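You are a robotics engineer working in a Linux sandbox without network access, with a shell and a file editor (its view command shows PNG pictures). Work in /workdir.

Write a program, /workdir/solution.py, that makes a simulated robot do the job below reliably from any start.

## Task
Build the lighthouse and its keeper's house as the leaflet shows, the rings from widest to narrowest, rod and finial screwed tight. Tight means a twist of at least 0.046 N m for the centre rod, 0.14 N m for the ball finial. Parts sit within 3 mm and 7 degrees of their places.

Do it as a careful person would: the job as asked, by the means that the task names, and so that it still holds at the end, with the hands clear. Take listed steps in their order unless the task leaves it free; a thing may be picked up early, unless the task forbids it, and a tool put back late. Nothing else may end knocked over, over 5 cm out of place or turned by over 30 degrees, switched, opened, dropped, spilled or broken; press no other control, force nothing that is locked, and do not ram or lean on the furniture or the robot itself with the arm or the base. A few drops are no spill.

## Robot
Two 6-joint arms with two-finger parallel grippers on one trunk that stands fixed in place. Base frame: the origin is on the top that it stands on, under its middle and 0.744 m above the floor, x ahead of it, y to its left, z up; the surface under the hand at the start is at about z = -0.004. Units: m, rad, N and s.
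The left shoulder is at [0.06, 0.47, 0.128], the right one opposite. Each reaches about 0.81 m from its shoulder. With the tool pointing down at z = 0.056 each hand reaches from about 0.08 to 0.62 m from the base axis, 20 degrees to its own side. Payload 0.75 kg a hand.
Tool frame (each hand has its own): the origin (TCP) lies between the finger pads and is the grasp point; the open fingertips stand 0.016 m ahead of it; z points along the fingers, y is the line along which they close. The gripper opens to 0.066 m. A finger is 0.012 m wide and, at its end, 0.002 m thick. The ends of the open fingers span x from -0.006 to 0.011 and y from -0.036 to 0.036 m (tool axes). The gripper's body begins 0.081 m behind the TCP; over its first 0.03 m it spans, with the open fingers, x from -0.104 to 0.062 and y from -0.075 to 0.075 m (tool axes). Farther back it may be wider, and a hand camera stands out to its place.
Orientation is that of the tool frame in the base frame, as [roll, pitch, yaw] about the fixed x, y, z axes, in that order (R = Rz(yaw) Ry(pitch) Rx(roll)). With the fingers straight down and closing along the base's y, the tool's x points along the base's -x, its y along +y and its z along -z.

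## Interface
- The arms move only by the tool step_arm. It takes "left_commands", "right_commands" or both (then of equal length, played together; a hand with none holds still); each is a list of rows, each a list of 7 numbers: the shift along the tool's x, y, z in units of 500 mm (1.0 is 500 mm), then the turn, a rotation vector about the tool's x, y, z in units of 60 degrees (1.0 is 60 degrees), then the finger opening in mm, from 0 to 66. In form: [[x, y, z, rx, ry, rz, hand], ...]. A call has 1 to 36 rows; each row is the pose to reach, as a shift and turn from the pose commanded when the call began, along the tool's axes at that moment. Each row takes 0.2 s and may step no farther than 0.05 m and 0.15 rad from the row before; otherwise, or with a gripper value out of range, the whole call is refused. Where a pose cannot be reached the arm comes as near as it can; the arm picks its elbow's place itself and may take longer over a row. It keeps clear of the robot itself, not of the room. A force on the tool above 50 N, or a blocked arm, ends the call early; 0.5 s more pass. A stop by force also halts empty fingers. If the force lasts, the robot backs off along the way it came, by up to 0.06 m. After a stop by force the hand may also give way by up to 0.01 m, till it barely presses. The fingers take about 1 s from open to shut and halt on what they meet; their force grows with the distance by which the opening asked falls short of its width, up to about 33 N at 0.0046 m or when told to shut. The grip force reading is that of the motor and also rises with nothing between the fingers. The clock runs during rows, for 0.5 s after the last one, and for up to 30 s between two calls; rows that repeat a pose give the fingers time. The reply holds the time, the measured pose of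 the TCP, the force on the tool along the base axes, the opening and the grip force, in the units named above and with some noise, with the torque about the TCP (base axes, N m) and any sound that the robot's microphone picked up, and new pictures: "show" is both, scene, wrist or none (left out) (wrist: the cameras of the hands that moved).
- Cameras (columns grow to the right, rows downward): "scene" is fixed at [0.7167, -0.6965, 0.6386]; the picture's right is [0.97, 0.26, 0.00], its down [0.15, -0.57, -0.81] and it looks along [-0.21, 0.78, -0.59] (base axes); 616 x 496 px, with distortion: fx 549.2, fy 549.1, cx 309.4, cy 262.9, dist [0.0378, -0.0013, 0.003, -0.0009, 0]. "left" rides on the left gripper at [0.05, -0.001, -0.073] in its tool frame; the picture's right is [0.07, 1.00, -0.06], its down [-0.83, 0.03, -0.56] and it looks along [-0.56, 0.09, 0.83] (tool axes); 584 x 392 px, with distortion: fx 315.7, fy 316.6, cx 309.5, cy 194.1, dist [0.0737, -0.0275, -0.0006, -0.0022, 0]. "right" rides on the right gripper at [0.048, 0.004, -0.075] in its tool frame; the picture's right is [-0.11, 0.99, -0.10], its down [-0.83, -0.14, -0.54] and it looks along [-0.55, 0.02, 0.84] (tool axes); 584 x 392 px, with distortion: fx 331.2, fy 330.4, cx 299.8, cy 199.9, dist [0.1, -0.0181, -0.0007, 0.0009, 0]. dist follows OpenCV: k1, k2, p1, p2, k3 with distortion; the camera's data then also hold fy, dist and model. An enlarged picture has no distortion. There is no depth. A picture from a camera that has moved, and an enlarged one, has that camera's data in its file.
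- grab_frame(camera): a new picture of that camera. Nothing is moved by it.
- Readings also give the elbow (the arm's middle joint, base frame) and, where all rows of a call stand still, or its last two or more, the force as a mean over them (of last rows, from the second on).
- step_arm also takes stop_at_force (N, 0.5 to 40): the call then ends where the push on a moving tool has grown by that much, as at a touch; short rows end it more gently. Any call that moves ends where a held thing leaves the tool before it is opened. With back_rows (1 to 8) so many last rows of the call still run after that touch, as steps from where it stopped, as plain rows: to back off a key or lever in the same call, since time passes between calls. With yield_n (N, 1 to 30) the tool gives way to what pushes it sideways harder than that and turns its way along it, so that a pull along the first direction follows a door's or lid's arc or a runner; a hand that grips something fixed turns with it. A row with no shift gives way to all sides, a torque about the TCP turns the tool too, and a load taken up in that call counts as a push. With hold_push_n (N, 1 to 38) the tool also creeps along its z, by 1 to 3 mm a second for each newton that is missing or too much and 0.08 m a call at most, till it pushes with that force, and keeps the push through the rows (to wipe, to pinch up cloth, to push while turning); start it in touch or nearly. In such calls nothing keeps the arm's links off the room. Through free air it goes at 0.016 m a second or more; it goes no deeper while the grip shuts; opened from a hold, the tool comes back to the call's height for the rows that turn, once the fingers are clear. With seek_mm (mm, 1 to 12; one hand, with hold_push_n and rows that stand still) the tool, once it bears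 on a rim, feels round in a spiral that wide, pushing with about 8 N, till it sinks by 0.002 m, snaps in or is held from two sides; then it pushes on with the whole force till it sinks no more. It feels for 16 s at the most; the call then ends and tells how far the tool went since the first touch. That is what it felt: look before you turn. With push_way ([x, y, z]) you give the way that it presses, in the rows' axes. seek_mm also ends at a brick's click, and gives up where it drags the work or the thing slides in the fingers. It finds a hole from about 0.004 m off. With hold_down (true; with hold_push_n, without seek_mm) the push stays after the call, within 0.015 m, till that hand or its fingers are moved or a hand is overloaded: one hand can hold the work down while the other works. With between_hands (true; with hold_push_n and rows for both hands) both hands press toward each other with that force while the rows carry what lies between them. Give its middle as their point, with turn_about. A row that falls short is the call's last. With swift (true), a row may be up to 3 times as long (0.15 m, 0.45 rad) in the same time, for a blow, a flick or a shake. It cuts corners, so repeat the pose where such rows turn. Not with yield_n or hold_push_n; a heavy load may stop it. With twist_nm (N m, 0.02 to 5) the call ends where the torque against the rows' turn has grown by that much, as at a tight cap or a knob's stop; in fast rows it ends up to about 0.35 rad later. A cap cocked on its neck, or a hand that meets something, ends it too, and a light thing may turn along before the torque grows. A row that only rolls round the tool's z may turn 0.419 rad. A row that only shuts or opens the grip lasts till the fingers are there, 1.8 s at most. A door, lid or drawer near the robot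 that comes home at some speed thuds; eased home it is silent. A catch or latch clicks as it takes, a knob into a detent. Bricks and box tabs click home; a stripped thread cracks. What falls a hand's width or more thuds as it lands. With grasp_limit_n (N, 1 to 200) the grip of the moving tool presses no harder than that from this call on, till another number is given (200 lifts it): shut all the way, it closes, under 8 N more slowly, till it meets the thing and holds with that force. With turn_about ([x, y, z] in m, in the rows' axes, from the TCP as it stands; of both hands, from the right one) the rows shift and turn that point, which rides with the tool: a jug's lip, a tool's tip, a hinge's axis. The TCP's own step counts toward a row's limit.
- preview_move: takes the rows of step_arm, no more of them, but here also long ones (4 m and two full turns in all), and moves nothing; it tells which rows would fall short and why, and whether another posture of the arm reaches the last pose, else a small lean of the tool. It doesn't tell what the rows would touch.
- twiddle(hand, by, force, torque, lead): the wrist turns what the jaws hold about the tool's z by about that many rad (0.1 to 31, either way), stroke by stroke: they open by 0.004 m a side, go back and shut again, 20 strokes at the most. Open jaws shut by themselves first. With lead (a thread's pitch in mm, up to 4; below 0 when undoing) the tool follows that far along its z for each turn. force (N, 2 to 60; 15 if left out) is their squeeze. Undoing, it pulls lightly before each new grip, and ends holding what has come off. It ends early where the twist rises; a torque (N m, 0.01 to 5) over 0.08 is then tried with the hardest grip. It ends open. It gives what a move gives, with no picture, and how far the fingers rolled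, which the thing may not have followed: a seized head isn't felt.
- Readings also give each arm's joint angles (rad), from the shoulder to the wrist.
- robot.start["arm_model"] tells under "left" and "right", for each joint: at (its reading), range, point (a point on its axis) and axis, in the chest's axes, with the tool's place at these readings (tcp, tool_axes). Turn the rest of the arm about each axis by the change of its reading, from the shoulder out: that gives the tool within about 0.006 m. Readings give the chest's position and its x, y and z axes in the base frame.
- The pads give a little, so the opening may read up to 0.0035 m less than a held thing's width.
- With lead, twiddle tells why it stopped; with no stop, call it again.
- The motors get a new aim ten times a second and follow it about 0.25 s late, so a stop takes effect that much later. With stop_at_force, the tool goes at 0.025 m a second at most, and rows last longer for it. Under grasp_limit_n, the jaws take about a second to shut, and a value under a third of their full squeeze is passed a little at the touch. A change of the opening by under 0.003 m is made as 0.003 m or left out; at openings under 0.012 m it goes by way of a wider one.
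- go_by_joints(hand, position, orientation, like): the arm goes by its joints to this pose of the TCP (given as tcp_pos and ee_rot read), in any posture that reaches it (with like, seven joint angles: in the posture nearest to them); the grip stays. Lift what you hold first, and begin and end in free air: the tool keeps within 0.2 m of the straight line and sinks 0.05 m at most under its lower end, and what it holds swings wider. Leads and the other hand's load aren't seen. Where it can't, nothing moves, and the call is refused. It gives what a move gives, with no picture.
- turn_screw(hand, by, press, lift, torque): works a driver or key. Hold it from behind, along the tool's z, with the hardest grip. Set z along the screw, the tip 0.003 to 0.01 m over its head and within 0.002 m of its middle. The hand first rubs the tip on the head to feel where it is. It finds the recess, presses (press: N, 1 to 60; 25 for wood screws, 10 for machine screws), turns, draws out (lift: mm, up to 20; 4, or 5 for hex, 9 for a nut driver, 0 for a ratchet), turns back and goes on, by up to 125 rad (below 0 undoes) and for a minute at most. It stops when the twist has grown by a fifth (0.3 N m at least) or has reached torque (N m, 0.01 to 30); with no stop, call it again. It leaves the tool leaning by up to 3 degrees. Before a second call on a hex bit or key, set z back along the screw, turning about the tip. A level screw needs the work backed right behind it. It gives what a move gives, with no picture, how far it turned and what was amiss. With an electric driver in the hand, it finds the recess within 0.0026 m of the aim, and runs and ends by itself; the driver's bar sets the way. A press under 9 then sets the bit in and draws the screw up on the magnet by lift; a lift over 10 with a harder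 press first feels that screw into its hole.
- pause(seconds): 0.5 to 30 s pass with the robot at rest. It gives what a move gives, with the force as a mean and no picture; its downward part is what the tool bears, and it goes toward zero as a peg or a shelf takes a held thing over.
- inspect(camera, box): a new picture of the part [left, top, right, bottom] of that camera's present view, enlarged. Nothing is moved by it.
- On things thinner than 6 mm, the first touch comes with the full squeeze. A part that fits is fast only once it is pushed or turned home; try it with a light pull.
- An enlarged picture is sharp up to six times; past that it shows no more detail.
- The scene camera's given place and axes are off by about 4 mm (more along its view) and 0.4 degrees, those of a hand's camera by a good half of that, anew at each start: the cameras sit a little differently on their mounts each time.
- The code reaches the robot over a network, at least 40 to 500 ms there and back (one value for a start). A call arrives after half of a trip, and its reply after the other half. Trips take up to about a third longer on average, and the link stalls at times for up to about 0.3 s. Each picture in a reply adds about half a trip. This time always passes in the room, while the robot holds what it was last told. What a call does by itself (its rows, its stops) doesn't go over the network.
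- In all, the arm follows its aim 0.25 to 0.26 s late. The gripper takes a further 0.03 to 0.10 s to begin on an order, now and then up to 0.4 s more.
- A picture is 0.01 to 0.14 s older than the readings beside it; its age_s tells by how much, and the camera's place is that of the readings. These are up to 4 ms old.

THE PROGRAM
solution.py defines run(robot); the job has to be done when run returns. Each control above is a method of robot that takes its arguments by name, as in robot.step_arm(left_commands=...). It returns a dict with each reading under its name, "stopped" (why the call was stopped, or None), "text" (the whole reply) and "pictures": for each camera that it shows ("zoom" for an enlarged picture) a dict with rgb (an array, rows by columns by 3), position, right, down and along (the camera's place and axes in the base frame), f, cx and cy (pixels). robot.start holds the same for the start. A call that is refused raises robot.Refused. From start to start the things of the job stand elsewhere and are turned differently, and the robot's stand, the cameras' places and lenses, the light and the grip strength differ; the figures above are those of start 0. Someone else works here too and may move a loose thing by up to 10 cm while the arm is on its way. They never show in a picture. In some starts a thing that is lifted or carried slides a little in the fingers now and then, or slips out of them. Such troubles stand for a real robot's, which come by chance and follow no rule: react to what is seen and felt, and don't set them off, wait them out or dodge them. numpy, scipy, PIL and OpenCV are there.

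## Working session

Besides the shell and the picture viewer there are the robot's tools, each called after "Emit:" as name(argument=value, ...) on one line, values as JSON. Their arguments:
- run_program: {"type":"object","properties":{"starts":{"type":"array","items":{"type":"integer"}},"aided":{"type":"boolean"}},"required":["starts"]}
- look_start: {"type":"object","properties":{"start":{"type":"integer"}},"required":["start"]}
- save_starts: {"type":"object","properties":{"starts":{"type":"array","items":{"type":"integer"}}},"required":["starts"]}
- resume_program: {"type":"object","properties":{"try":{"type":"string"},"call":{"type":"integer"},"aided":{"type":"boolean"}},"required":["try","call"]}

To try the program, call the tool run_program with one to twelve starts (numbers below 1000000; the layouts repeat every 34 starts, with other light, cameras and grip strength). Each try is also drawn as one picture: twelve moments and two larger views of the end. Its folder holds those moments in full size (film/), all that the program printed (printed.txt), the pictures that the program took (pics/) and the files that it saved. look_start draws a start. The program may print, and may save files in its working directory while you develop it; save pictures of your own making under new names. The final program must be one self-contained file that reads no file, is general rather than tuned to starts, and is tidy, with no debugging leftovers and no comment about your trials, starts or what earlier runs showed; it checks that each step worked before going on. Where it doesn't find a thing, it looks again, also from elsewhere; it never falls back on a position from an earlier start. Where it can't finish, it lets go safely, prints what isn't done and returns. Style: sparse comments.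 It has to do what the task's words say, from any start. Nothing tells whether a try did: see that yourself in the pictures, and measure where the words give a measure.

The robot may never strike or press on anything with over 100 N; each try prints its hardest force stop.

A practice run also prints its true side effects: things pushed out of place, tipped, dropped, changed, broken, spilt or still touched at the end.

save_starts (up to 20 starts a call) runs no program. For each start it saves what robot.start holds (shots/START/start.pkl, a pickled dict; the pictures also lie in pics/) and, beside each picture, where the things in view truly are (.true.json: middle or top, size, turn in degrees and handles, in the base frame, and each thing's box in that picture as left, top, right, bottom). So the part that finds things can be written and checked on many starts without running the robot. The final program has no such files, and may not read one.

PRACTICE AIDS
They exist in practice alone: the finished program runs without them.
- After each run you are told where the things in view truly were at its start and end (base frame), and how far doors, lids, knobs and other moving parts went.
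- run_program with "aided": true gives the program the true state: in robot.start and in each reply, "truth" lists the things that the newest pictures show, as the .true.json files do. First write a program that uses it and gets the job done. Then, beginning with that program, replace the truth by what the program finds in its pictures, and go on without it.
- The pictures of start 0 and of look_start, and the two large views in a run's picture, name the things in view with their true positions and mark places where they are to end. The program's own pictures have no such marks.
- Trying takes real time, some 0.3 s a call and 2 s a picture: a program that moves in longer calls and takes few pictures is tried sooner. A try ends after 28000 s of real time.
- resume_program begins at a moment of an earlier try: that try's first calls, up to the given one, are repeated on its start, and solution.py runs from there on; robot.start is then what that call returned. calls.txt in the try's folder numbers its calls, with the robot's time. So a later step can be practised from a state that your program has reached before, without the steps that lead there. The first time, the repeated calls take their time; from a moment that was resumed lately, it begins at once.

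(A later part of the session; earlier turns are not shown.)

```bash
cd /workdir && cat src/d_belief.py src/e_view.py src/e_zfind.py
```

```text
def spread(shift, turn):
    """Standard deviations of a pose, from mm and degrees (one figure or three)."""
    return np.r_[np.ones(3) * shift * MM, np.ones(3) * turn * DEG]


class Frame:
    """A pose in the room, or on a parent frame or arm."""

    def __init__(self, value, parent=None):
        self.value, self.parent, self.span = value, parent, None

    @property
    def T(self):
        return self.value if self.parent is None else self.parent.T @ self.value

    def move(self, d):
        self.value = nudged(self.value, d)

    def slopes(self, size):
        """How the pose depends on the filter's state."""
        J, R = np.zeros((6, size)), np.eye(3)
        if self.parent is not None:
            base = self.parent.T
            J, R = carried(self.T[:3, 3] - base[:3, 3]) @ self.parent.slopes(size), base[:3, :3]
        if self.span is not None:
            J[:, self.span] = block_diag(R, R)
        return J


class Scale:
    """Metres for each mm of the drawing."""

    def __init__(self, value):
        self.value, self.span = value, None

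    def move(self, d):
        self.value = self.value * np.exp(d[0])


class Thing(Frame):
    def __init__(self, name, shape, value, scale, parent=None):
        super().__init__(value, parent)
        self.name, self.shape, self.scale = name, shape, scale

    @property
    def root(self):
        """The loose thing that it is part of."""
        return self.parent.root if isinstance(self.parent, Thing) else self

    def at(self, T):
        return Thing(self.name, self.shape, T, Scale(self.scale.value))

    def local(self, P):
        return apply(inv(self.T), P) / self.scale.value

    def point(self, P):
        return apply(self.T, np.asarray(P, float) * self.scale.value)

    def place(self, x=0.0, y=0.0, z=0.0):
        """The pose of a spot on the thing."""
        return self.T @ pose(np.array([x, y, z]) * self.scale.value)

    def hides(self, eye, P, grow):
        return self.shape.hides(self.local(eye), self.local(P), grow)

    def distance(self, P):
        return self.shape.distance(self.local(P)) * self.scale.value


class Belief:
    """A Kalman filter over the poses of things and cameras, the arms' faults and the kit's size."""
    FLOOR = np.r_[spread(0.1, 0.2), 0.003]

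    def __init__(self):
        self.cov, self.nodes = np.zeros((0, 0)), []

    def doubt(self, node, sigma):
        """Enter a node, or forget what was known of it."""
        if node.span is None:
            node.span = slice(len(self.cov), len(self.cov) + len(sigma))
            self.cov = block_diag(self.cov, np.eye(len(sigma)))
            self.nodes.append(node)
        self.fade(node.span, 0.0, sigma)
        return node

    def fade(self, span, keep, sigma):
        self.cov[span, :] *= keep
        self.cov[:, span] *= keep
        self.cov[span, span] += np.diag(np.square(sigma)) * (1 - keep ** 2)

    def loosen(self, node, sigma):
        self.cov[node.span, node.span] += np.diag(np.square(sigma))

    def hang(self, frame, parent, sigma, T=None):
        """Let a frame ride on another parent from now on."""
        frame.value, frame.parent = inv(parent.T) @ (frame.T if T is None else T), parent
        self.doubt(frame, sigma)

    def slopes(self, thing, other):
        n = len(self.cov)
        A = np.zeros((7, n))
        A[:6] = thing.slopes(n) - carried(thing.T[:3, 3] - other.T[:3, 3]) @ other.slopes(n)
        if thing.scale.span is not None:
            A[6, thing.scale.span] = 1
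        return A

    def between(self, thing, other):
        """The covariance of a thing's pose and size as seen from another frame."""
        A = self.slopes(thing, other)
        return A @ self.cov @ A.T + np.diag(self.FLOOR ** 2)

    def learn(self, thing, camera, found, info):
        """Take in a fit: the pose and size that a camera found, and the information behind them."""
        A = self.slopes(thing, camera)
        shared = self.cov @ A.T
        S = A @ shared + np.diag(self.FLOOR ** 2)
        wanted, gain = inv(camera.T) @ found.T, shared @ np.linalg.inv(S)
        slack = np.zeros(7)
        for _ in range(3):
            rest = np.r_[gap(thing.T, camera.T @ wanted), np.log(found.scale.value / thing.scale.value)] - slack
            step = gain @ rest
            slack += rest - A @ step
            for node in self.nodes:
                node.move(step[node.span])
        self.cov -= shared @ np.linalg.solve(np.eye(7) + info @ S, info) @ shared.T
        self.cov = (self.cov + self.cov.T) / 2


class Camera(Frame):
    def __init__(self, name, picture, value, parent=None):
        super().__init__(value, parent)
        self.name, self.size = name, np.array(np.shape(picture['rgb'])[1::-1])
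        self.f, self.centre, self.dist = picture['f'], (picture['cx'], picture['cy']), picture.get('dist', (0, 0))

    def pixels(self, P, T=None):
        """Where points lie in the plain, distorted picture."""
        X = apply(inv(self.T if T is None else T), P)
        xy = (X[:, :2] / np.maximum(X[:, 2:], 0.01)).clip(-1.3, 1.3)
        k1, k2 = self.dist[:2]
        r2 = (xy ** 2).sum(1, keepdims=True)
        return xy * (1 + k1 * r2 + k2 * r2 ** 2) * self.f + self.centre

    def sees(self, P, T=None, border=8):
        uv = self.pixels(P, T)
        return ((uv > border) & (uv < self.size - border)).all(1)

    def box_around(self, P, margin):
        uv = self.pixels(P).clip(0, self.size)
        half = self.size / 2 * np.clip(((np.ptp(uv, axis=0) + 2 * margin) / self.size).max(), 1 / 6, 1)
        middle = ((uv.min(0) + uv.max(0)) / 2).clip(half, self.size - half)
        return [int(round(v)) for v in (*(middle - half), *(middle + half))]


class View:
    """An undistorted picture with its camera's pose."""

    def __init__(self, picture, T):
        self.T = T
        self.f, self.centre = picture['f'], np.array([picture['cx'], picture['cy']])
        self.rgb = np.asarray(picture['rgb'], np.uint8)
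        self.size = np.array(self.rgb.shape[1::-1])
        self.fields = {}

    def project(self, P):
        X = apply(inv(self.T), P)
        return X[..., :2] / np.maximum(X[..., 2:], 1e-3) * self.f + self.centre

    def ray(self, uv):
        d = (np.asarray(uv, float) - self.centre) / self.f
        return np.concatenate([d, np.ones(d.shape[:-1] + (1,))], -1) @ self.T[:3, :3].T

    def on_level(self, uv, z):
        d = self.ray(uv)
        return self.T[:3, 3] + d * (z - self.T[2, 3]) / np.minimum(d[..., 2:], -1e-3)

    def inside(self, uv, border=0):
        return ((uv >= border) & (uv <= self.size - 1 - border)).all(-1)

    def pixels(self, uv):
        flat = np.asarray(uv, np.float32).reshape(len(uv), -1, 2)
        got = cv2.remap(self.rgb, flat[..., 0] - 0.5, flat[..., 1] - 0.5, cv2.INTER_LINEAR,
                        borderMode=cv2.BORDER_REPLICATE)
        return got.reshape(np.shape(uv)[:-1] + (3,)).astype(np.float32)

    def outline(self, thing, others=(), spacing=7.0):
        """The visible edge points of a thing (its own axes), their pixels and normals, and which are outline."""
        eye, scale = self.T[:3, 3], thing.scale.value
        depth = max(np.linalg.norm(thing.point(thing.shape.corners) - eye, axis=1).min(), 0.06)
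        P, t, rim = thing.shape.edges(thing.local(eye), spacing * depth / self.f / scale)
        X = thing.point(P)
        uv = self.project(X)
        d = self.project(thing.point(P + 0.05 * t)) - uv
        ahead = (X - eye) @ self.T[:3, 2]
        keep = self.inside(uv, 4) & (ahead > 0.02) & (np.linalg.norm(d, axis=1) * ahead > 0.01 * scale * self.f)
        if not thing.shape.clear:
            keep[keep] = ~thing.hides(eye, X[keep], -0.25)
        for other in others:
            if keep.any():
                keep[keep] = ~other.hides(eye, X[keep] + unit(eye - X[keep]) * 2.5 * MM, 0.7)
        return P[keep], uv[keep], unit(d[keep])[:, ::-1] * (1, -1), rim[keep]

    def in_front(self, thing, others, margin):
        """Those of the others that may hide some of the thing."""
        box_of = self.project(thing.point(thing.shape.corners))
        low, high = box_of.min(0) - margin, box_of.max(0) + margin
        spans = [(other, self.project(other.point(other.shape.corners))) for other in others]
        return [other for other, uv in spans if other.name != thing.name and not other.shape.clear
                and (uv.max(0) > low).all() and (uv.min(0) < high).all()]

    def edge_hits(self, uv, normal, reach):
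        """For each point the offsets of the best colour edges along its normal, and their worth."""
        steps = np.arange(-reach - 6, reach + 7)
        side = normal[:, ::-1] * (1, -1)
        line = uv[:, None] + steps[None, :, None] * normal[:, None]
        profile = sum(self.pixels(line + k * side[:, None]) for k in (-2, -1, 0, 1, 2)) / 5
        profile = np.sqrt(profile + 12) * 22
        slope = (2 * (profile[:, 3:-1] - profile[:, 1:-3]) + profile[:, 4:] - profile[:, :-4]) / 8
        g = np.linalg.norm(slope, axis=2)
        a, b, c = g[:, :-2], g[:, 1:-1], g[:, 2:]
        peak = np.where((b > a) & (b >= c) & self.inside(line[:, 3:-3], 2), b, 0)
        offset = steps[3:-3] + 0.5 * (a - c) / np.minimum(a - 2 * b + c, -1e-6)
        best = np.argsort(-peak, axis=1)[:, :5]
        strength = np.take_along_axis(peak, best, 1)
        offset, way = np.take_along_axis(offset, best, 1), unit(np.take_along_axis(slope[:, 1:-1], best[..., None], 1))
        # A sharpened picture has a weaker edge of the opposite sense on each side of a true one.
        halo = ((abs(offset[:, None] - offset[..., None]) < 4.5) & (way @ way.transpose(0, 2, 1) < -0.7)
                & (strength[:, None] > 1.7 * strength[..., None])).any(2)
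        worth = strength ** 3 / (strength ** 3 + 7.0 ** 3) * (strength / (strength[:, :1] + 1e-6)) ** 0.7
        return offset.clip(-reach - 4, reach + 4), worth * np.where(halo, 0.25, 1)

    def field(self, shrink):
        """Edge direction (as a doubled angle) and sureness at each pixel of the shrunken picture."""
        if shrink not in self.fields:
            small = cv2.resize(self.rgb, None, fx=1 / shrink, fy=1 / shrink, interpolation=cv2.INTER_AREA)
            small = cv2.GaussianBlur(np.sqrt(small.astype(np.float32) + 12) * 22, (0, 0), 0.6)
            gx, gy = (cv2.Sobel(small, cv2.CV_32F, k, 1 - k, scale=1 / 8) for k in (1, 0))
            xx, xy, yy = (gx * gx).sum(2), (gx * gy).sum(2), (gy * gy).sum(2)
            self.fields[shrink] = cv2.GaussianBlur(np.dstack([xx - yy, 2 * xy]) / (xx + yy + 50)[..., None],
                                                   (0, 0), 0.7)
        return self.fields[shrink]

    def match(self, uv, normal, reach, shrink):
        """How well an outline fits at each shift within reach, as a map with no shift in its middle."""
        field, n = self.field(shrink), int(np.ceil(reach / shrink))
        cell = np.floor(uv / shrink).astype(int)
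        low, high = cell.min(0), cell.max(0)
        pattern = np.zeros((*(high - low + 1)[::-1], 2), np.float32)
        doubled = np.c_[normal[:, 0] ** 2 - normal[:, 1] ** 2, 2 * normal[:, 0] * normal[:, 1]]
        np.add.at(pattern, tuple((cell - low).T[::-1]), doubled / len(uv))
        shift = np.float32([[1, 0, n - low[0]], [0, 1, n - low[1]]])
        window = cv2.warpAffine(field, shift, tuple(int(v) for v in high - low + 1 + 2 * n), flags=cv2.INTER_NEAREST)
        return cv2.matchTemplate(window, pattern, cv2.TM_CCORR)

    def best_shifts(self, uv, normal, reach, count):
        shrink = 2 if reach < 40 else 3
        score = self.match(uv, normal, reach, shrink)
        n = len(score) // 2
        grid = np.arange(-n, n + 1) / n
        score = score * (1 - 0.15 * (grid[:, None] ** 2 + grid ** 2))
        return [(cell - n) * shrink for cell, _ in peaks(score, 3, count)]


def joined(views):
    """One view made of several from the same place."""
    f = views[0].f
    low = np.min([-view.centre * f / view.f for view in views], axis=0)
    size = np.max([(view.size - view.centre) * f / view.f for view in views], axis=0) - low
    total = np.zeros((int(size[1]), int(size[0]), 4), np.float32)
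    for view in views:
        k = f / view.f
        ramps = [np.minimum(np.arange(n), np.arange(n)[::-1]).clip(0, 12) for n in view.size]
        weight = np.outer(ramps[1], ramps[0]).astype(np.float32)[..., None]
        shift = (0.5 - view.centre) * k - low - 0.5
        total += cv2.warpAffine(np.dstack([view.rgb * weight, weight]), np.c_[k * np.eye(2), shift], total.shape[1::-1])
    rgb = total[..., :3] / np.maximum(total[..., 3:], 1e-3)
    return View(dict(rgb=rgb.round(), f=f, cx=-low[0], cy=-low[1]), views[0].T)


def peaks(score, apart, count):
    """The highest local maxima as ((column, row), value)."""
    rows, columns = np.nonzero(score >= cv2.dilate(score, np.ones((2 * apart + 1,) * 2, np.uint8)))
    order = np.argsort(-score[rows, columns])[:count]
    return [(np.array([columns[k], rows[k]]), float(score[rows[k], columns[k]])) for k in order]


def camera_pose(picture):
    axes = np.column_stack([picture['right'], picture['down'], picture['along']])
    return pose(picture['position'], Rotation.from_matrix(axes).as_matrix())


class Fit:
    """A copy of a thing, moved till its edges lie on those of a picture; S is the covariance of its prior."""

    def __init__(self, view, thing, S, others, reaches, shift=(0, 0)):
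        self.thing, self.prior, weights = thing.at(thing.T), thing.T, np.linalg.inv(S)
        self.share = self.count = self.surprise = 0.0
        middle = thing.point(thing.shape.corners.mean(0))
        slopes = np.vstack([self.slopes(view, np.array([middle]), n[None]) for n in np.eye(2)])
        offset = S @ slopes.T @ np.linalg.solve(slopes @ S @ slopes.T + np.eye(2), shift)
        self.put(thing, offset)
        for reach in reaches:
            P, uv, normal, rim = view.outline(self.thing, others)
            if len(P) < 8:
                return
            hits, worth = view.edge_hits(uv, normal, reach)
            outward = np.sign(((uv - view.project(self.thing.point(P * (0, 0, 0.5) + (0, 0, 0.5 * P[:, 2].mean()))))
                               * normal).sum(1)) * rim
            for blur in np.geomspace(reach / 2, max(reach / 6, 0.9), 4):
                X = self.thing.point(P)
                pixel = (X - view.T[:3, 3]) @ view.T[:3, 2] / view.f
                miss = hits - ((view.project(X) - uv) * normal).sum(1)[:, None]
                like = worth * np.exp(-0.5 * (miss / blur) ** 2)
                total = like.sum(1)
                weight = total / (total + 0.15) / (0.2 + 0.6 * blur ** 2 + (0.15 * MM / pixel) ** 2)
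                weight *= min(1, 80 / len(P))
                J = np.c_[self.slopes(view, X, normal), outward * (0.25 + 0.1 * MM / pixel)]
                H, b = J.T @ (J * weight[:, None]), J.T @ (weight * (like * miss).sum(1) / (total + 1e-9))
                swell = H[:7, 7] / (H[7, 7] + 1)
                self.info = H[:7, :7] - np.outer(swell, H[:7, 7])
                offset = offset + np.linalg.solve(self.info + weights, b[:7] - swell * b[7] - weights @ offset)
                self.put(thing, offset)
        near = worth * (np.abs(miss) < 1.2 + 0.2 * MM / pixel[:, None])
        self.share, self.count = float(np.minimum(1, 1.5 * near.max(1)).mean()), len(P)
        self.surprise = float(offset @ weights @ offset)

    @property
    def merit(self):
        return self.share - 0.008 * self.surprise

    def put(self, thing, offset):
        self.thing.value = nudged(thing.T, offset)
        self.thing.scale.value = thing.scale.value * np.exp(offset[6])

    def slopes(self, view, X, normal):
        """How far each point moves along its normal in the picture, by the thing's nudge and growth."""
        pixel = (X - view.T[:3, 3]) @ view.T[:3, 2] / view.f
        slope = np.c_[normal, -(normal * (view.project(X) - view.centre)).sum(1) / view.f] / pixel[:, None]
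        slope, arm = slope @ view.T[:3, :3].T, X - self.thing.T[:3, 3]
        turn, axis = cross(arm, slope), self.thing.T[:3, 2] * (not self.thing.shape.lines)
        return np.c_[slope, turn - np.outer(turn @ axis, axis), (slope * arm).sum(1)]


def track(view, thing, S, others):
    """The best fit of a thing near where it is expected."""
    corners = thing.point(thing.shape.corners)
    middle = corners.mean(0)
    across = view.T[:3, :2].T @ carried(middle - thing.T[:3, 3])[:3]
    pixels = view.f / norm(middle - view.T[:3, 3])
    reach = min(3.5 * np.sqrt(np.linalg.eigvalsh(across @ S[:6, :6] @ across.T)[-1]) * pixels, 200)
    others = view.in_front(thing, others, reach)
    warp = 2 * np.sqrt(np.trace(S[3:, 3:])) * np.linalg.norm(corners - middle, axis=1).max() * pixels
    reaches = (16, 9, 5, 4) if warp > 12 else (9, 5, 4)
    fits = [Fit(view, thing, S, others, reaches)]
    _, uv, normal, _ = view.outline(thing, others, 5.0)
    if reach > 6 and len(uv) >= 8:
        fits += [Fit(view, thing, S, others, reaches, shift) for shift in view.best_shifts(uv, normal, reach, 2)]
    return max(fits, key=lambda fit: fit.merit)


TINTS = {'mat': 'teal', 'rock': 'grey', 'spruce': 'green', 'house': 'white', 'roof': 'red', 'chimney': 'red',
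         'rod': 'gold', 'gallery': 'dark', 'lens': 'gold', 'glazing': 'wire', 'cap': 'dark', 'finial': 'gold',
         **{name: ('red', 'white')[k % 2] for k, name in enumerate(RINGS)}}


class Chart:
    """A view redrawn as a map of the table, with a layer for each of the kit's colours."""
    STEP, CORNER, SIZE = 2.5 * MM, np.array([0.05, -0.75]), (340, 600)

    def __init__(self, view, level, screens, wanted):
        cells = np.indices(self.SIZE).transpose(1, 2, 0) * self.STEP + self.CORNER
        cells = np.dstack([cells, np.full(self.SIZE, level)])
        uv = view.project(cells).clip(-9, 9999).astype(np.float32)
        free = np.ones(view.rgb.shape[:2], np.float32)
        for thing in screens:
            for hull in thing.shape.hulls:
                X = thing.point(hull.points)
                if ((X - view.T[:3, 3]) @ view.T[:3, 2] > 0.01).all():
                    cv2.fillConvexPoly(free, cv2.convexHull(view.project(X).astype(np.int32)), 0)
        self.seen = cv2.remap(free, uv, None, cv2.INTER_NEAREST) * wanted(cells.reshape(-1, 3)).reshape(self.SIZE)
        r, g, b = cv2.split(cv2.GaussianBlur(view.rgb.astype(np.float32), (0, 0), 0.7))
        most, least = np.maximum(np.maximum(r, g), b) + 20, np.minimum(np.minimum(r, g), b) + 20
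        usual = (cv2.remap(most, uv, None, cv2.INTER_NEAREST) * self.seen).sum() / (self.seen.sum() + 1) + 1
        pixels = view.f * self.STEP / (1.3 * (view.T[2, 3] - level))
        thin = np.ones((2 * int(0.7 * pixels) + 3,) * 2, np.uint8)
        layers = {'red': (3 * (r - np.maximum(g, b) - np.maximum(g - b, 0) / 2) / most).clip(0.3, 1.3),
                  'gold': (3 * (np.minimum(r, g) - b) / most).clip(0.6, 2),
                  'green': (4 * (g - np.maximum(r, b)) / most).clip(0, 1),
                  'teal': (3 * (np.minimum(g, b) - r) / most).clip(-0.3, 0.7),
                  'grey': (5 * least / most).clip(3.6, 4.6), 'white': (1.5 * least / usual + 1.5 * least / most).clip(1.9, 3.3),
                  'dark': np.log(usual / most).clip(0, 1.3),
                  'wire': (6 * cv2.morphologyEx(np.log(most), cv2.MORPH_BLACKHAT, thin)).clip(0, 4)}
        self.layers = {tint: cv2.remap(cv2.blur(layer, (int(pixels) + 1,) * 2), uv, None, cv2.INTER_LINEAR) * self.seen
                       for tint, layer in layers.items()}

    def contrast(self, tint, footprint):
        """At each cell, by how much a footprint laid there has more of a colour than its surroundings."""
        cells = footprint[:, ::-1] / self.STEP
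        half = np.ceil(abs(cells).max(0)).astype(int) + 8
        inner = np.zeros(2 * half[::-1] + 1, np.float32)
        cv2.fillConvexPoly(inner, cv2.convexHull((cells + half).round().astype(np.int32)), 1)
        away = cv2.distanceTransform((inner == 0).astype(np.uint8), cv2.DIST_L2, 3)
        means, shares = [], []
        for kernel in (inner, ((away > 2) & (away < 7)).astype(np.float32)):
            total, share = (cv2.filter2D(layer, -1, kernel / kernel.sum(), borderType=cv2.BORDER_CONSTANT)
                            for layer in (self.layers[tint], self.seen))
            means.append(total / np.maximum(share, 0.05))
            shares.append(share)
        return (means[0] - means[1]) * np.minimum(1, 1.3 * shares[0]) * (shares[0] > 0.4) * (shares[1] > 0.2)

    def blobs(self, tint, footprints, count):
        """The likeliest spots as (position, contrast for each footprint)."""
        scores = np.array([self.contrast(tint, footprint) for footprint in footprints])
        return [(cell[::-1] * self.STEP + self.CORNER, scores[:, cell[1], cell[0]])
                for cell, value in peaks(scores.max(0), 7, count) if value > 0.1]


def teal_only(view):
    """The view with the mat in pure teal and all else in red."""
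    r, g, b = cv2.split(cv2.GaussianBlur(view.rgb.astype(np.float32), (0, 0), 0.8))
    grey = (128 + 2500 * (np.minimum(g, b) - r) / (g + 20)).clip(0, 255)
    return View(dict(rgb=np.dstack([255 - grey, grey, grey]), f=view.f, cx=view.centre[0], cy=view.centre[1]), view.T)


def ways_to_lie(name, upset):
    """Poses in which a part may rest over the origin: as laid out, or upset."""
    shape = shape_of(name)
    if name == 'mat':
        turns = [rz(a) for a in np.arange(-30, 31, 2) * DEG]
    elif name == 'rod':
        turns = [rz(a) @ ry(90 * DEG) for a in np.arange(0, 360, 3) * DEG]
    elif name == 'rock':
        turns = [rz(a) for a in np.arange(0, 360, 6) * DEG]
    else:
        downs = [-EZ] if not upset else SIDES.get(name, [EX, EZ])
        turns = [rz(a) @ swing(unit(down), -EZ) for down in downs
                 for a in np.arange(0, 1 if name not in SQUARE and abs(down[2]) == 1 else 360, 15) * DEG]
    middle = (shape.corners.min(0) + shape.corners.max(0)) / 2
    lift = 10 if name == 'rod' and not upset else 0
    return [pose(KIT_SCALE * np.r_[-(R @ middle)[:2], lift - (shape.corners @ R[2]).min()], R) for R in turns]
```

```bash
cd /workdir && cat src/f_arm.py src/g_cell.py
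```

```text
class Setback(Exception):
    """A step did not work; it may on another attempt."""


class Arm:
    """One arm: where its readings put it, where it truly is, and how to move it finely.

    The joints stick, so each stays put till its aim has crossed a band; aims are set at the band's edge."""
    FAULTS = np.r_[spread(3, (0.3, 0.3, 0.1)), np.full(3, 3 * MM), 0.015, 0.02, 0.025, 0.05, 0.04, 0.05,
                   np.full(6, 0.012), 0, 0.002, 0.004, 0.012, 0.012, 0, np.full(6, 0.004)]
    STIFFNESS = np.array([165.0, 210, 420, 60, 100, 20])
    USUAL = np.array([0.6, 0.3, 1.4, 0.0, 1.0, 0.0])

    def __init__(self, robot, side, belief):
        self.robot, self.side, self.belief = robot, side, belief
        start = robot.start
        self.chain = Chain(start['arm_model'][side], np.array(start['chest position']))
        self.real = copy.copy(self.chain)
        self.value, self.span = np.zeros(len(self.FAULTS)), None
        belief.doubt(self, self.FAULTS)
        self.q = np.array(start[side + '_joint angles'])[Chain.JOINTS]
        self.edges = np.zeros((2, 6))
        self.opening, self.limit, self.held = 66.0, 200.0, None
        self.take(start)
        self.aim, self.commanded = self.q.copy(), self.reading
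        mount = inv(self.reading) @ camera_pose(start['pictures'][side])
        self.camera = belief.doubt(Camera(side, start['pictures'][side], mount, self), spread(2.5, 0.3))

    def take(self, reply):
        side, before = self.side, self.q
        self.reading = pose(reply[side + '_tcp_pos'], Rotation.from_euler('xyz', reply[side + '_ee_rot']).as_matrix())
        self.q = self.chain.refine(np.array(reply[side + '_joint angles'])[Chain.JOINTS], self.reading)
        self.width, self.squeeze = reply[side + '_width'] / MM, reply[side + '_finger_force']
        self.force = np.array(reply[side + '_contact_force'])
        moved = norm(self.q - before)
        keep = np.exp(-0.5 * (moved / 0.6) ** 2 - moved / 5)
        self.belief.fade(slice(self.span.stop - 6, self.span.stop), keep, self.FAULTS[-6:])
        self.value = np.r_[self.value[:-6], keep * self.value[-6:]]
        self.move(0)

    def move(self, d):
        self.value = self.value + d
        self.real.lengths = self.chain.lengths + self.value[6:9]
        self.base = nudged(pose(self.chain.shoulder), self.value[:6]) @ pose(-self.chain.shoulder)
        self.T = self.true_pose(self.q)

    def causes(self, q):
        return np.hstack([np.eye(6), np.diag(q - self.USUAL), np.diag(self.chain.gravity(q)), np.eye(6)])

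    def bent(self, q):
        return q + self.causes(q) @ self.value[9:]

    def true_pose(self, q):
        return self.base @ self.real.fk(self.bent(q))

    def slopes(self, size):
        q = self.bent(self.q)
        T, points, _ = self.real.frames(q)
        J = np.zeros((6, size))
        links = np.vstack([unit([points[2] - points[1], points[3] - points[2], T[:3, 2]]).T, np.zeros((3, 3))])
        J[:, self.span] = np.hstack([carried(T[:3, 3] - points[0]), links, self.real.jacobian(q) @ self.causes(self.q)])
        return J

    def postures(self, T):
        """The readings at which the tool is truly at T."""
        found = []
        for true in self.real.ik(inv(self.base) @ T):
            q = 2 * true - self.bent(true)
            found.append(q + true - self.bent(q))
        return found

    def near(self, T, q=None):
        """The posture for T that follows on from q, or None."""
        q = self.q if q is None else q
        found = [q + wrap(p - q) for p in self.postures(T)]
        best = min(found, key=lambda p: norm(p - q), default=None)
        return best if best is not None and self.room(best) > 0 else None

    def room(self, q):
        """How far the posture is from the joints' ends and from a straight elbow."""
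        return min(np.minimum(q - self.chain.low, self.chain.high - q).min() - 0.06,
                   0.7 * (q[2] - self.chain.crank - 0.14))

    def strain(self, q):
        """How awkward a posture is: near a limit, with a straight wrist, or twisted."""
        return ((0.12 / (self.room(q) + 0.02)) ** 2 + (0.33 / (abs(q[4]) + 0.01)) ** 4
                + 0.08 * q[3] ** 2 + 0.02 * q[5] ** 2)

    def parts(self, q=None, opening=None):
        """Fingers, palm, forearm and upper arm, now or in another posture."""
        T, points, axes = self.real.frames(self.bent(self.q if q is None else q))
        opening = round(2 * (self.width if opening is None else opening)) / 2
        links = [pose(points[k], np.c_[cross(axes[1], z), axes[1], z])
                 for k in (2, 1) for z in [unit(points[k + 1] - points[k])]]
        return [Thing(f'{self.side} {name}', shape, self.base @ at, Scale(MM)) for name, shape, at in
                zip(('fingers', 'palm', 'forearm', 'upper arm'), (finger_shape(opening), PALM, FOREARM, UPPER_ARM),
                    (T, T, *links))]

    def line(self, T, step=0.012, start=None):
        """Postures along the straight way to T, or None."""
        q = self.q if start is None else start
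        first = self.true_pose(q)
        d = gap(first, T)
        n, path = int(max(norm(d[:3]) / step, norm(d[3:]) / (5 * step))) + 2, []
        for k in range(n):
            q = self.near(nudged(first, d * np.sin((k + 1) / n * np.pi / 2)), q)
            if q is None:
                return None
            path.append(q)
        return path

    def glide(self, T, step=0.012, **options):
        path = self.line(T, step)
        if path is None:
            raise Setback(f'the {self.side} arm does not reach so far')
        return self.follow(path + path[-1:], **options)

    def grip(self, opening, limit=None):
        self.opening = opening
        options = {} if limit in (None, self.limit) else {'grasp_limit_n': limit}
        self.limit = limit or self.limit
        self.send([self.aim] * 3, **options)

    def lean_on(self, force):
        """The lead of the aims that presses straight down with so many newtons."""
        return -force * self.chain.jacobian(self.q)[2] / self.STIFFNESS

    def press(self, force):
        """Press down for a moment."""
        rest, push = self.aim, self.lean_on(force)
        self.send([rest + share * push for share in (0.3, 0.6, 0.85, 1, 1, 1, 0.6, 0.2, 0)])

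    def band(self, q):
        """The lead of the aim at which each joint begins to move down, and up."""
        load = self.chain.gravity(q)
        middle = load * (0, -0.003, -0.0019, 0, 0, 0)
        half = np.array([0.003, 0.006, 0.009, 0.004, 0.005, 0.004]) + abs(load) * (0, 0.00165, 0, 0, 0, 0)
        return np.array([middle - half, middle + half]) + self.edges

    def send(self, aims, **options):
        """Play joint aims as rows; gives the last reply."""
        poses, last = [], self.aim
        for aim in aims:
            step = gap(self.chain.fk(last), self.chain.fk(aim))
            n = int(max(norm(step[:3]) / 0.045, norm(step[3:]) / 0.135, abs(aim - last).max() / 0.2)) + 1
            poses += [last + (aim - last) * (k + 1) / n for k in range(n)]
            last = aim
        for first in range(0, len(poses), 36):
            batch = poses[first:first + 36]
            moves = [inv(self.commanded) @ self.chain.fk(aim) for aim in batch]
            rows = [[*map(float, np.r_[D[:3, 3] / 0.5, rotvec(D[:3, :3]) / (60 * DEG)]), float(self.opening)]
                    for D in moves]
            reply = self.robot.step_arm(**{self.side + '_commands': rows}, **options)
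            self.aim, self.commanded = batch[-1], self.chain.fk(batch[-1])
            self.take(reply)
            if reply['stopped']:
                self.aim, self.commanded = self.q.copy(), self.reading
                break
        return reply

    def follow(self, path, learn=0.15, push=0.0, **options):
        """Lead the joints through the postures of a path."""
        aims, last, lead = [], self.q, self.aim - self.q
        way = np.zeros(6)
        for q in path:
            moving = abs(q - last) > 0.0008
            turned = moving & (np.sign(q - last) != way)
            way = np.where(moving, np.sign(q - last), way)
            band = self.band(q)
            before, lead = lead, np.where(way > 0, band[1], np.where(way < 0, band[0], lead))
            if (abs(lead - before) * turned > 0.008).any():
                aims.append(last + lead)
            aims.append(q + lead + push)
            last = np.where(moving, q, last)
        reply = self.send(aims, **options)
        if learn and not reply['stopped']:
            short = learn * np.clip(path[-1] - self.q, -0.012, 0.012)
            self.edges += short * np.array([np.where(way < 0, 1, 0.5), np.where(way > 0, 1, 0.5)]) * abs(way)
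            self.edges = np.clip(self.edges, -0.025, 0.025)
        return reply

    def jump(self, q):
        """Go to a posture by the robot's own joint move, which also pins down what is commanded."""
        T = self.chain.fk(q)
        reply = self.robot.go_by_joints(hand=self.side, position=T[:3, 3].tolist(), like=np.insert(q, 2, 0).tolist(),
                                        orientation=Rotation.from_matrix(T[:3, :3]).as_euler('xyz').tolist())
        self.aim, self.commanded = q.copy(), T
        self.take(reply)


IN_HAND = spread((3, 0.3, 3), (1, 7, 1))


class Cell:
    """The robot and what stands before it: looking, and moving clear of things."""

    def __init__(self, robot):
        self.robot, self.belief = robot, Belief()
        self.arms = [Arm(robot, side, self.belief) for side in ('left', 'right')]
        picture = robot.start['pictures']['scene']
        self.scene = self.belief.doubt(Camera('scene', picture, camera_pose(picture)), spread(7, 0.55))
        self.scale = self.belief.doubt(Scale(KIT_SCALE), [0.035])
        self.table = self.belief.doubt(Frame(pose(-MAT * EZ)), spread((0.01, 0.01, 6), (0.1, 0.1, 0.001)))
        self.things = {}
        self.random = np.random.default_rng(0)

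    def other(self, arm):
        return self.arms[arm is self.arms[0]]

    def model(self, name, T):
        return Thing(name, shape_of(name), T, Scale(MM) if name == 'leaflet' else self.scale)

    def put(self, name, T, sigma, parent=None):
        if name not in self.things:
            self.things[name] = self.model(name, T)
        self.belief.hang(self.things[name], parent or self.table, sigma, T)
        return self.things[name]

    def off_mat(self, P):
        """How far outside the mat's outline each point lies."""
        mat = self.things['mat']
        return (abs(mat.local(P)[:, :2]) - mat.shape.corners[:, :2].max(0)).max(1) * mat.scale.value

    def screens(self, camera):
        """Whatever may hide a thing from this camera."""
        parts = [part for arm in self.arms for part in arm.parts()[:1 if arm.camera is camera else 4]]
        return parts + list(self.things.values())

    def snap(self, camera, box):
        return View(self.robot.inspect(camera=camera.name, box=box)['pictures']['zoom'], camera.T)

    def overview(self, camera):
        return self.snap(camera, [0, 0, *camera.size.tolist()])

    def panorama(self, camera, points, tiles):
        """Enlarged pictures of all the tiles that hold some of the points, joined into one view."""
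        uv = camera.pixels(points)
        size = camera.size * min(1, 1.08 / tiles)
        corners = itertools.product(*(np.linspace(0, camera.size[k] - size[k], tiles) for k in (0, 1)))
        views = [self.snap(camera, [int(round(v)) for v in (*low, *(low + size))]) for low in map(np.array, corners)
                 if ((uv >= low) & (uv <= low + size)).all(1).any()]
        return joined(views)

    def look(self, camera, things, points=None):
        """Take a picture of the things and learn from it; gives the names of those that were found."""
        points = np.vstack([thing.point(thing.shape.corners) for thing in things]) if points is None else points
        doubt = max(np.sqrt(np.trace(self.belief.between(thing, camera)[:3, :3])) for thing in things)
        away = np.linalg.norm(points - camera.T[:3, 3], axis=1).min()
        view = self.snap(camera, camera.box_around(points, (2 * doubt + 4 * MM) / away * camera.f))
        return {thing.name for thing in things if self.study(camera, view, thing)}

    def study(self, camera, view, thing):
        """Fit a thing where it is expected or, if that fits badly, as if it had been nudged."""
        view.T, screens = camera.T, self.screens(camera)
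        fit = track(view, thing, self.belief.between(thing, camera), screens)
        loose = thing.root
        if fit.merit < 0.75 and fit.count >= 12 and loose.span is not None:
            sure = self.belief.cov.copy()
            self.belief.loosen(loose, spread((7, 7, 0), (0, 0, 5)) if loose.parent is self.table else IN_HAND)
            second = track(view, thing, self.belief.between(thing, camera), screens)
            if second.merit > max(fit.merit + 0.15, 0.62) and second.count >= 20:
                fit = second
            else:
                self.belief.cov = sure
        if fit.share > 0.5 and fit.surprise < 30 and fit.count >= 12:
            self.belief.learn(thing, camera, fit.thing, fit.info)
            return fit

    def sight(self, camera, points, things, T=None):
        """The share of the points that nothing but the things themselves hides from a camera."""
        T = camera.T if T is None else T
        free = camera.sees(points, T)
        for screen in self.screens(camera):
            if screen not in things and screen.name != 'mat' and free.any():
                if screen.name.startswith(camera.name):
                    screen = screen.at(T @ inv(camera.value))
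                free &= ~screen.hides(T[:3, 3], points + unit(T[:3, 3] - points) * 4 * MM, 0)
        return free.mean()

    def regard(self, things, points):
        """Look at some things with each camera that has the points in sight; gives the names found."""
        cameras = sorted([self.scene] + [arm.camera for arm in self.arms], key=lambda c: -norm(c.T[:3, 3] - points[0]))
        return {name for camera in cameras if self.sight(camera, points, things) > 0.3
                for name in self.look(camera, things, points)}

    def level(self, P):
        """The height of the mat or the table under each point."""
        return self.table.T[2, 3] + MAT * (self.off_mat(P) < 3 * MM if 'mat' in self.things else 1)

    def obstacles(self, arm, without=(), arms=True):
        things = [thing for thing in self.things.values()
                  if thing is not arm.held and thing not in without and thing.name != 'mat']
        things += self.other(arm).parts(opening=66) if arms else []
        things += [Thing('trunk', TRUNK, pose(self.other(arm).chain.shoulder), Scale(MM))]
        return Obstacles(things, self.level)

    def travel(self, arm, goal):
        """Take the arm to a posture, by way of others if need be."""
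        obstacles = self.obstacles(arm)
        load = arm.held and (arm.held, arm.held.value)

        def room(q):
            return obstacles.room(arm, q, max(arm.width, arm.opening), load)

        start, ends = arm.q, (min(room(arm.q), 0.03), min(room(goal), 0.03))

        def between(a, b):
            tips = [arm.chain.fk(q)[:3, 3] for q in (a, (a + b) / 2, b)]
            n = int(max(abs(b - a).max() / 0.07, (norm(tips[1] - tips[0]) + norm(tips[2] - tips[1])) / 0.02)) + 2
            return [a + (b - a) * (k + 1) / n for k in range(n)]

        def clear(a, b):
            return all(room(q) > min(0.028, ends[0] - 0.002 + 0.04 * norm(q - start),
                                     ends[1] - 0.002 + 0.04 * norm(q - goal))
                       for q in sorted(between(a, b), key=lambda _: self.random.random()))

        def raised(q, by):
            return q - np.array([0, by, 0, 0, -0.6 * by * np.sign(q[4]), 0])

        ways = [[]] + [[raised(q, by) for q in at] for by in (0.12, 0.25, 0.45) for at in ([start], [goal], [start, goal])]
        for attempt in range(150):
            if attempt < len(ways):
                way = ways[attempt]
            else:
                via = (start + goal) / 2 + self.random.normal(0, (0.3, 0.25, 0.3, 0.2, 0.2, 0.3)) - (0, 0.4, 0, 0, 0, 0)
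                way = [raised(start, self.random.uniform(0, 0.3)), via, raised(goal, self.random.uniform(0, 0.3))]
            stops = [start] + way + [goal]
            if all(arm.room(q) > -0.03 for q in way) and all(clear(a, b) for a, b in zip(stops, stops[1:])):
                path = np.array([start] + [q for a, b in zip(stops, stops[1:]) for q in between(a, b)])
                n = int(len(path) * 0.75) + 3
                at = (1 - np.cos(np.arange(1, n + 1) / n * np.pi)) / 2 * (len(path) - 1)
                eased = np.column_stack([np.interp(at, np.arange(len(path)), joint) for joint in path.T])
                if arm.follow(list(eased) + [goal])['stopped']:
                    raise Setback(f'the {arm.side} arm was stopped on its way')
                if norm(gap(arm.reading, arm.chain.fk(goal)) / spread(8, 3)) > 1:
                    arm.jump(goal + arm.band(goal).mean(0))
                return
        raise Setback(f'no clear way for the {arm.side} arm')

    def parked(self, arm):
        return arm.postures(pose((0.28, np.sign(arm.chain.shoulder[1]) * 0.52, 0.32), hand_axes(0, 0.3)))[0]

    def park(self, arm):
        if norm(arm.q - self.parked(arm)) > 0.2:
            self.travel(arm, self.parked(arm))


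class Obstacles:
    """Points on all that an arm must keep clear of, and the level under it."""

    def __init__(self, things, level):
        self.points = np.vstack([thing.point(thing.shape.skin) for thing in things])
        self.level = level

    def gap_to(self, thing, within=0.035):
        corners = thing.point(thing.shape.corners)
        near = self.points[((self.points > corners.min(0) - within) & (self.points < corners.max(0) + within)).all(1)]
        return thing.distance(near).min(initial=min(within, (corners[:, 2] - self.level(corners)).min()))

    def room(self, arm, q, opening, load=None, fingers=0.0):
        """The least clearance in a posture; so much more is granted to the fingers."""
        parts = arm.parts(q, opening)
        gaps = [self.gap_to(part) + more for part, more in zip(parts, (fingers, 0, -0.004, -0.004))]
        if load:
            gaps.append(self.gap_to(load[0].at(parts[0].T @ load[1])))
        return min(gaps)
```

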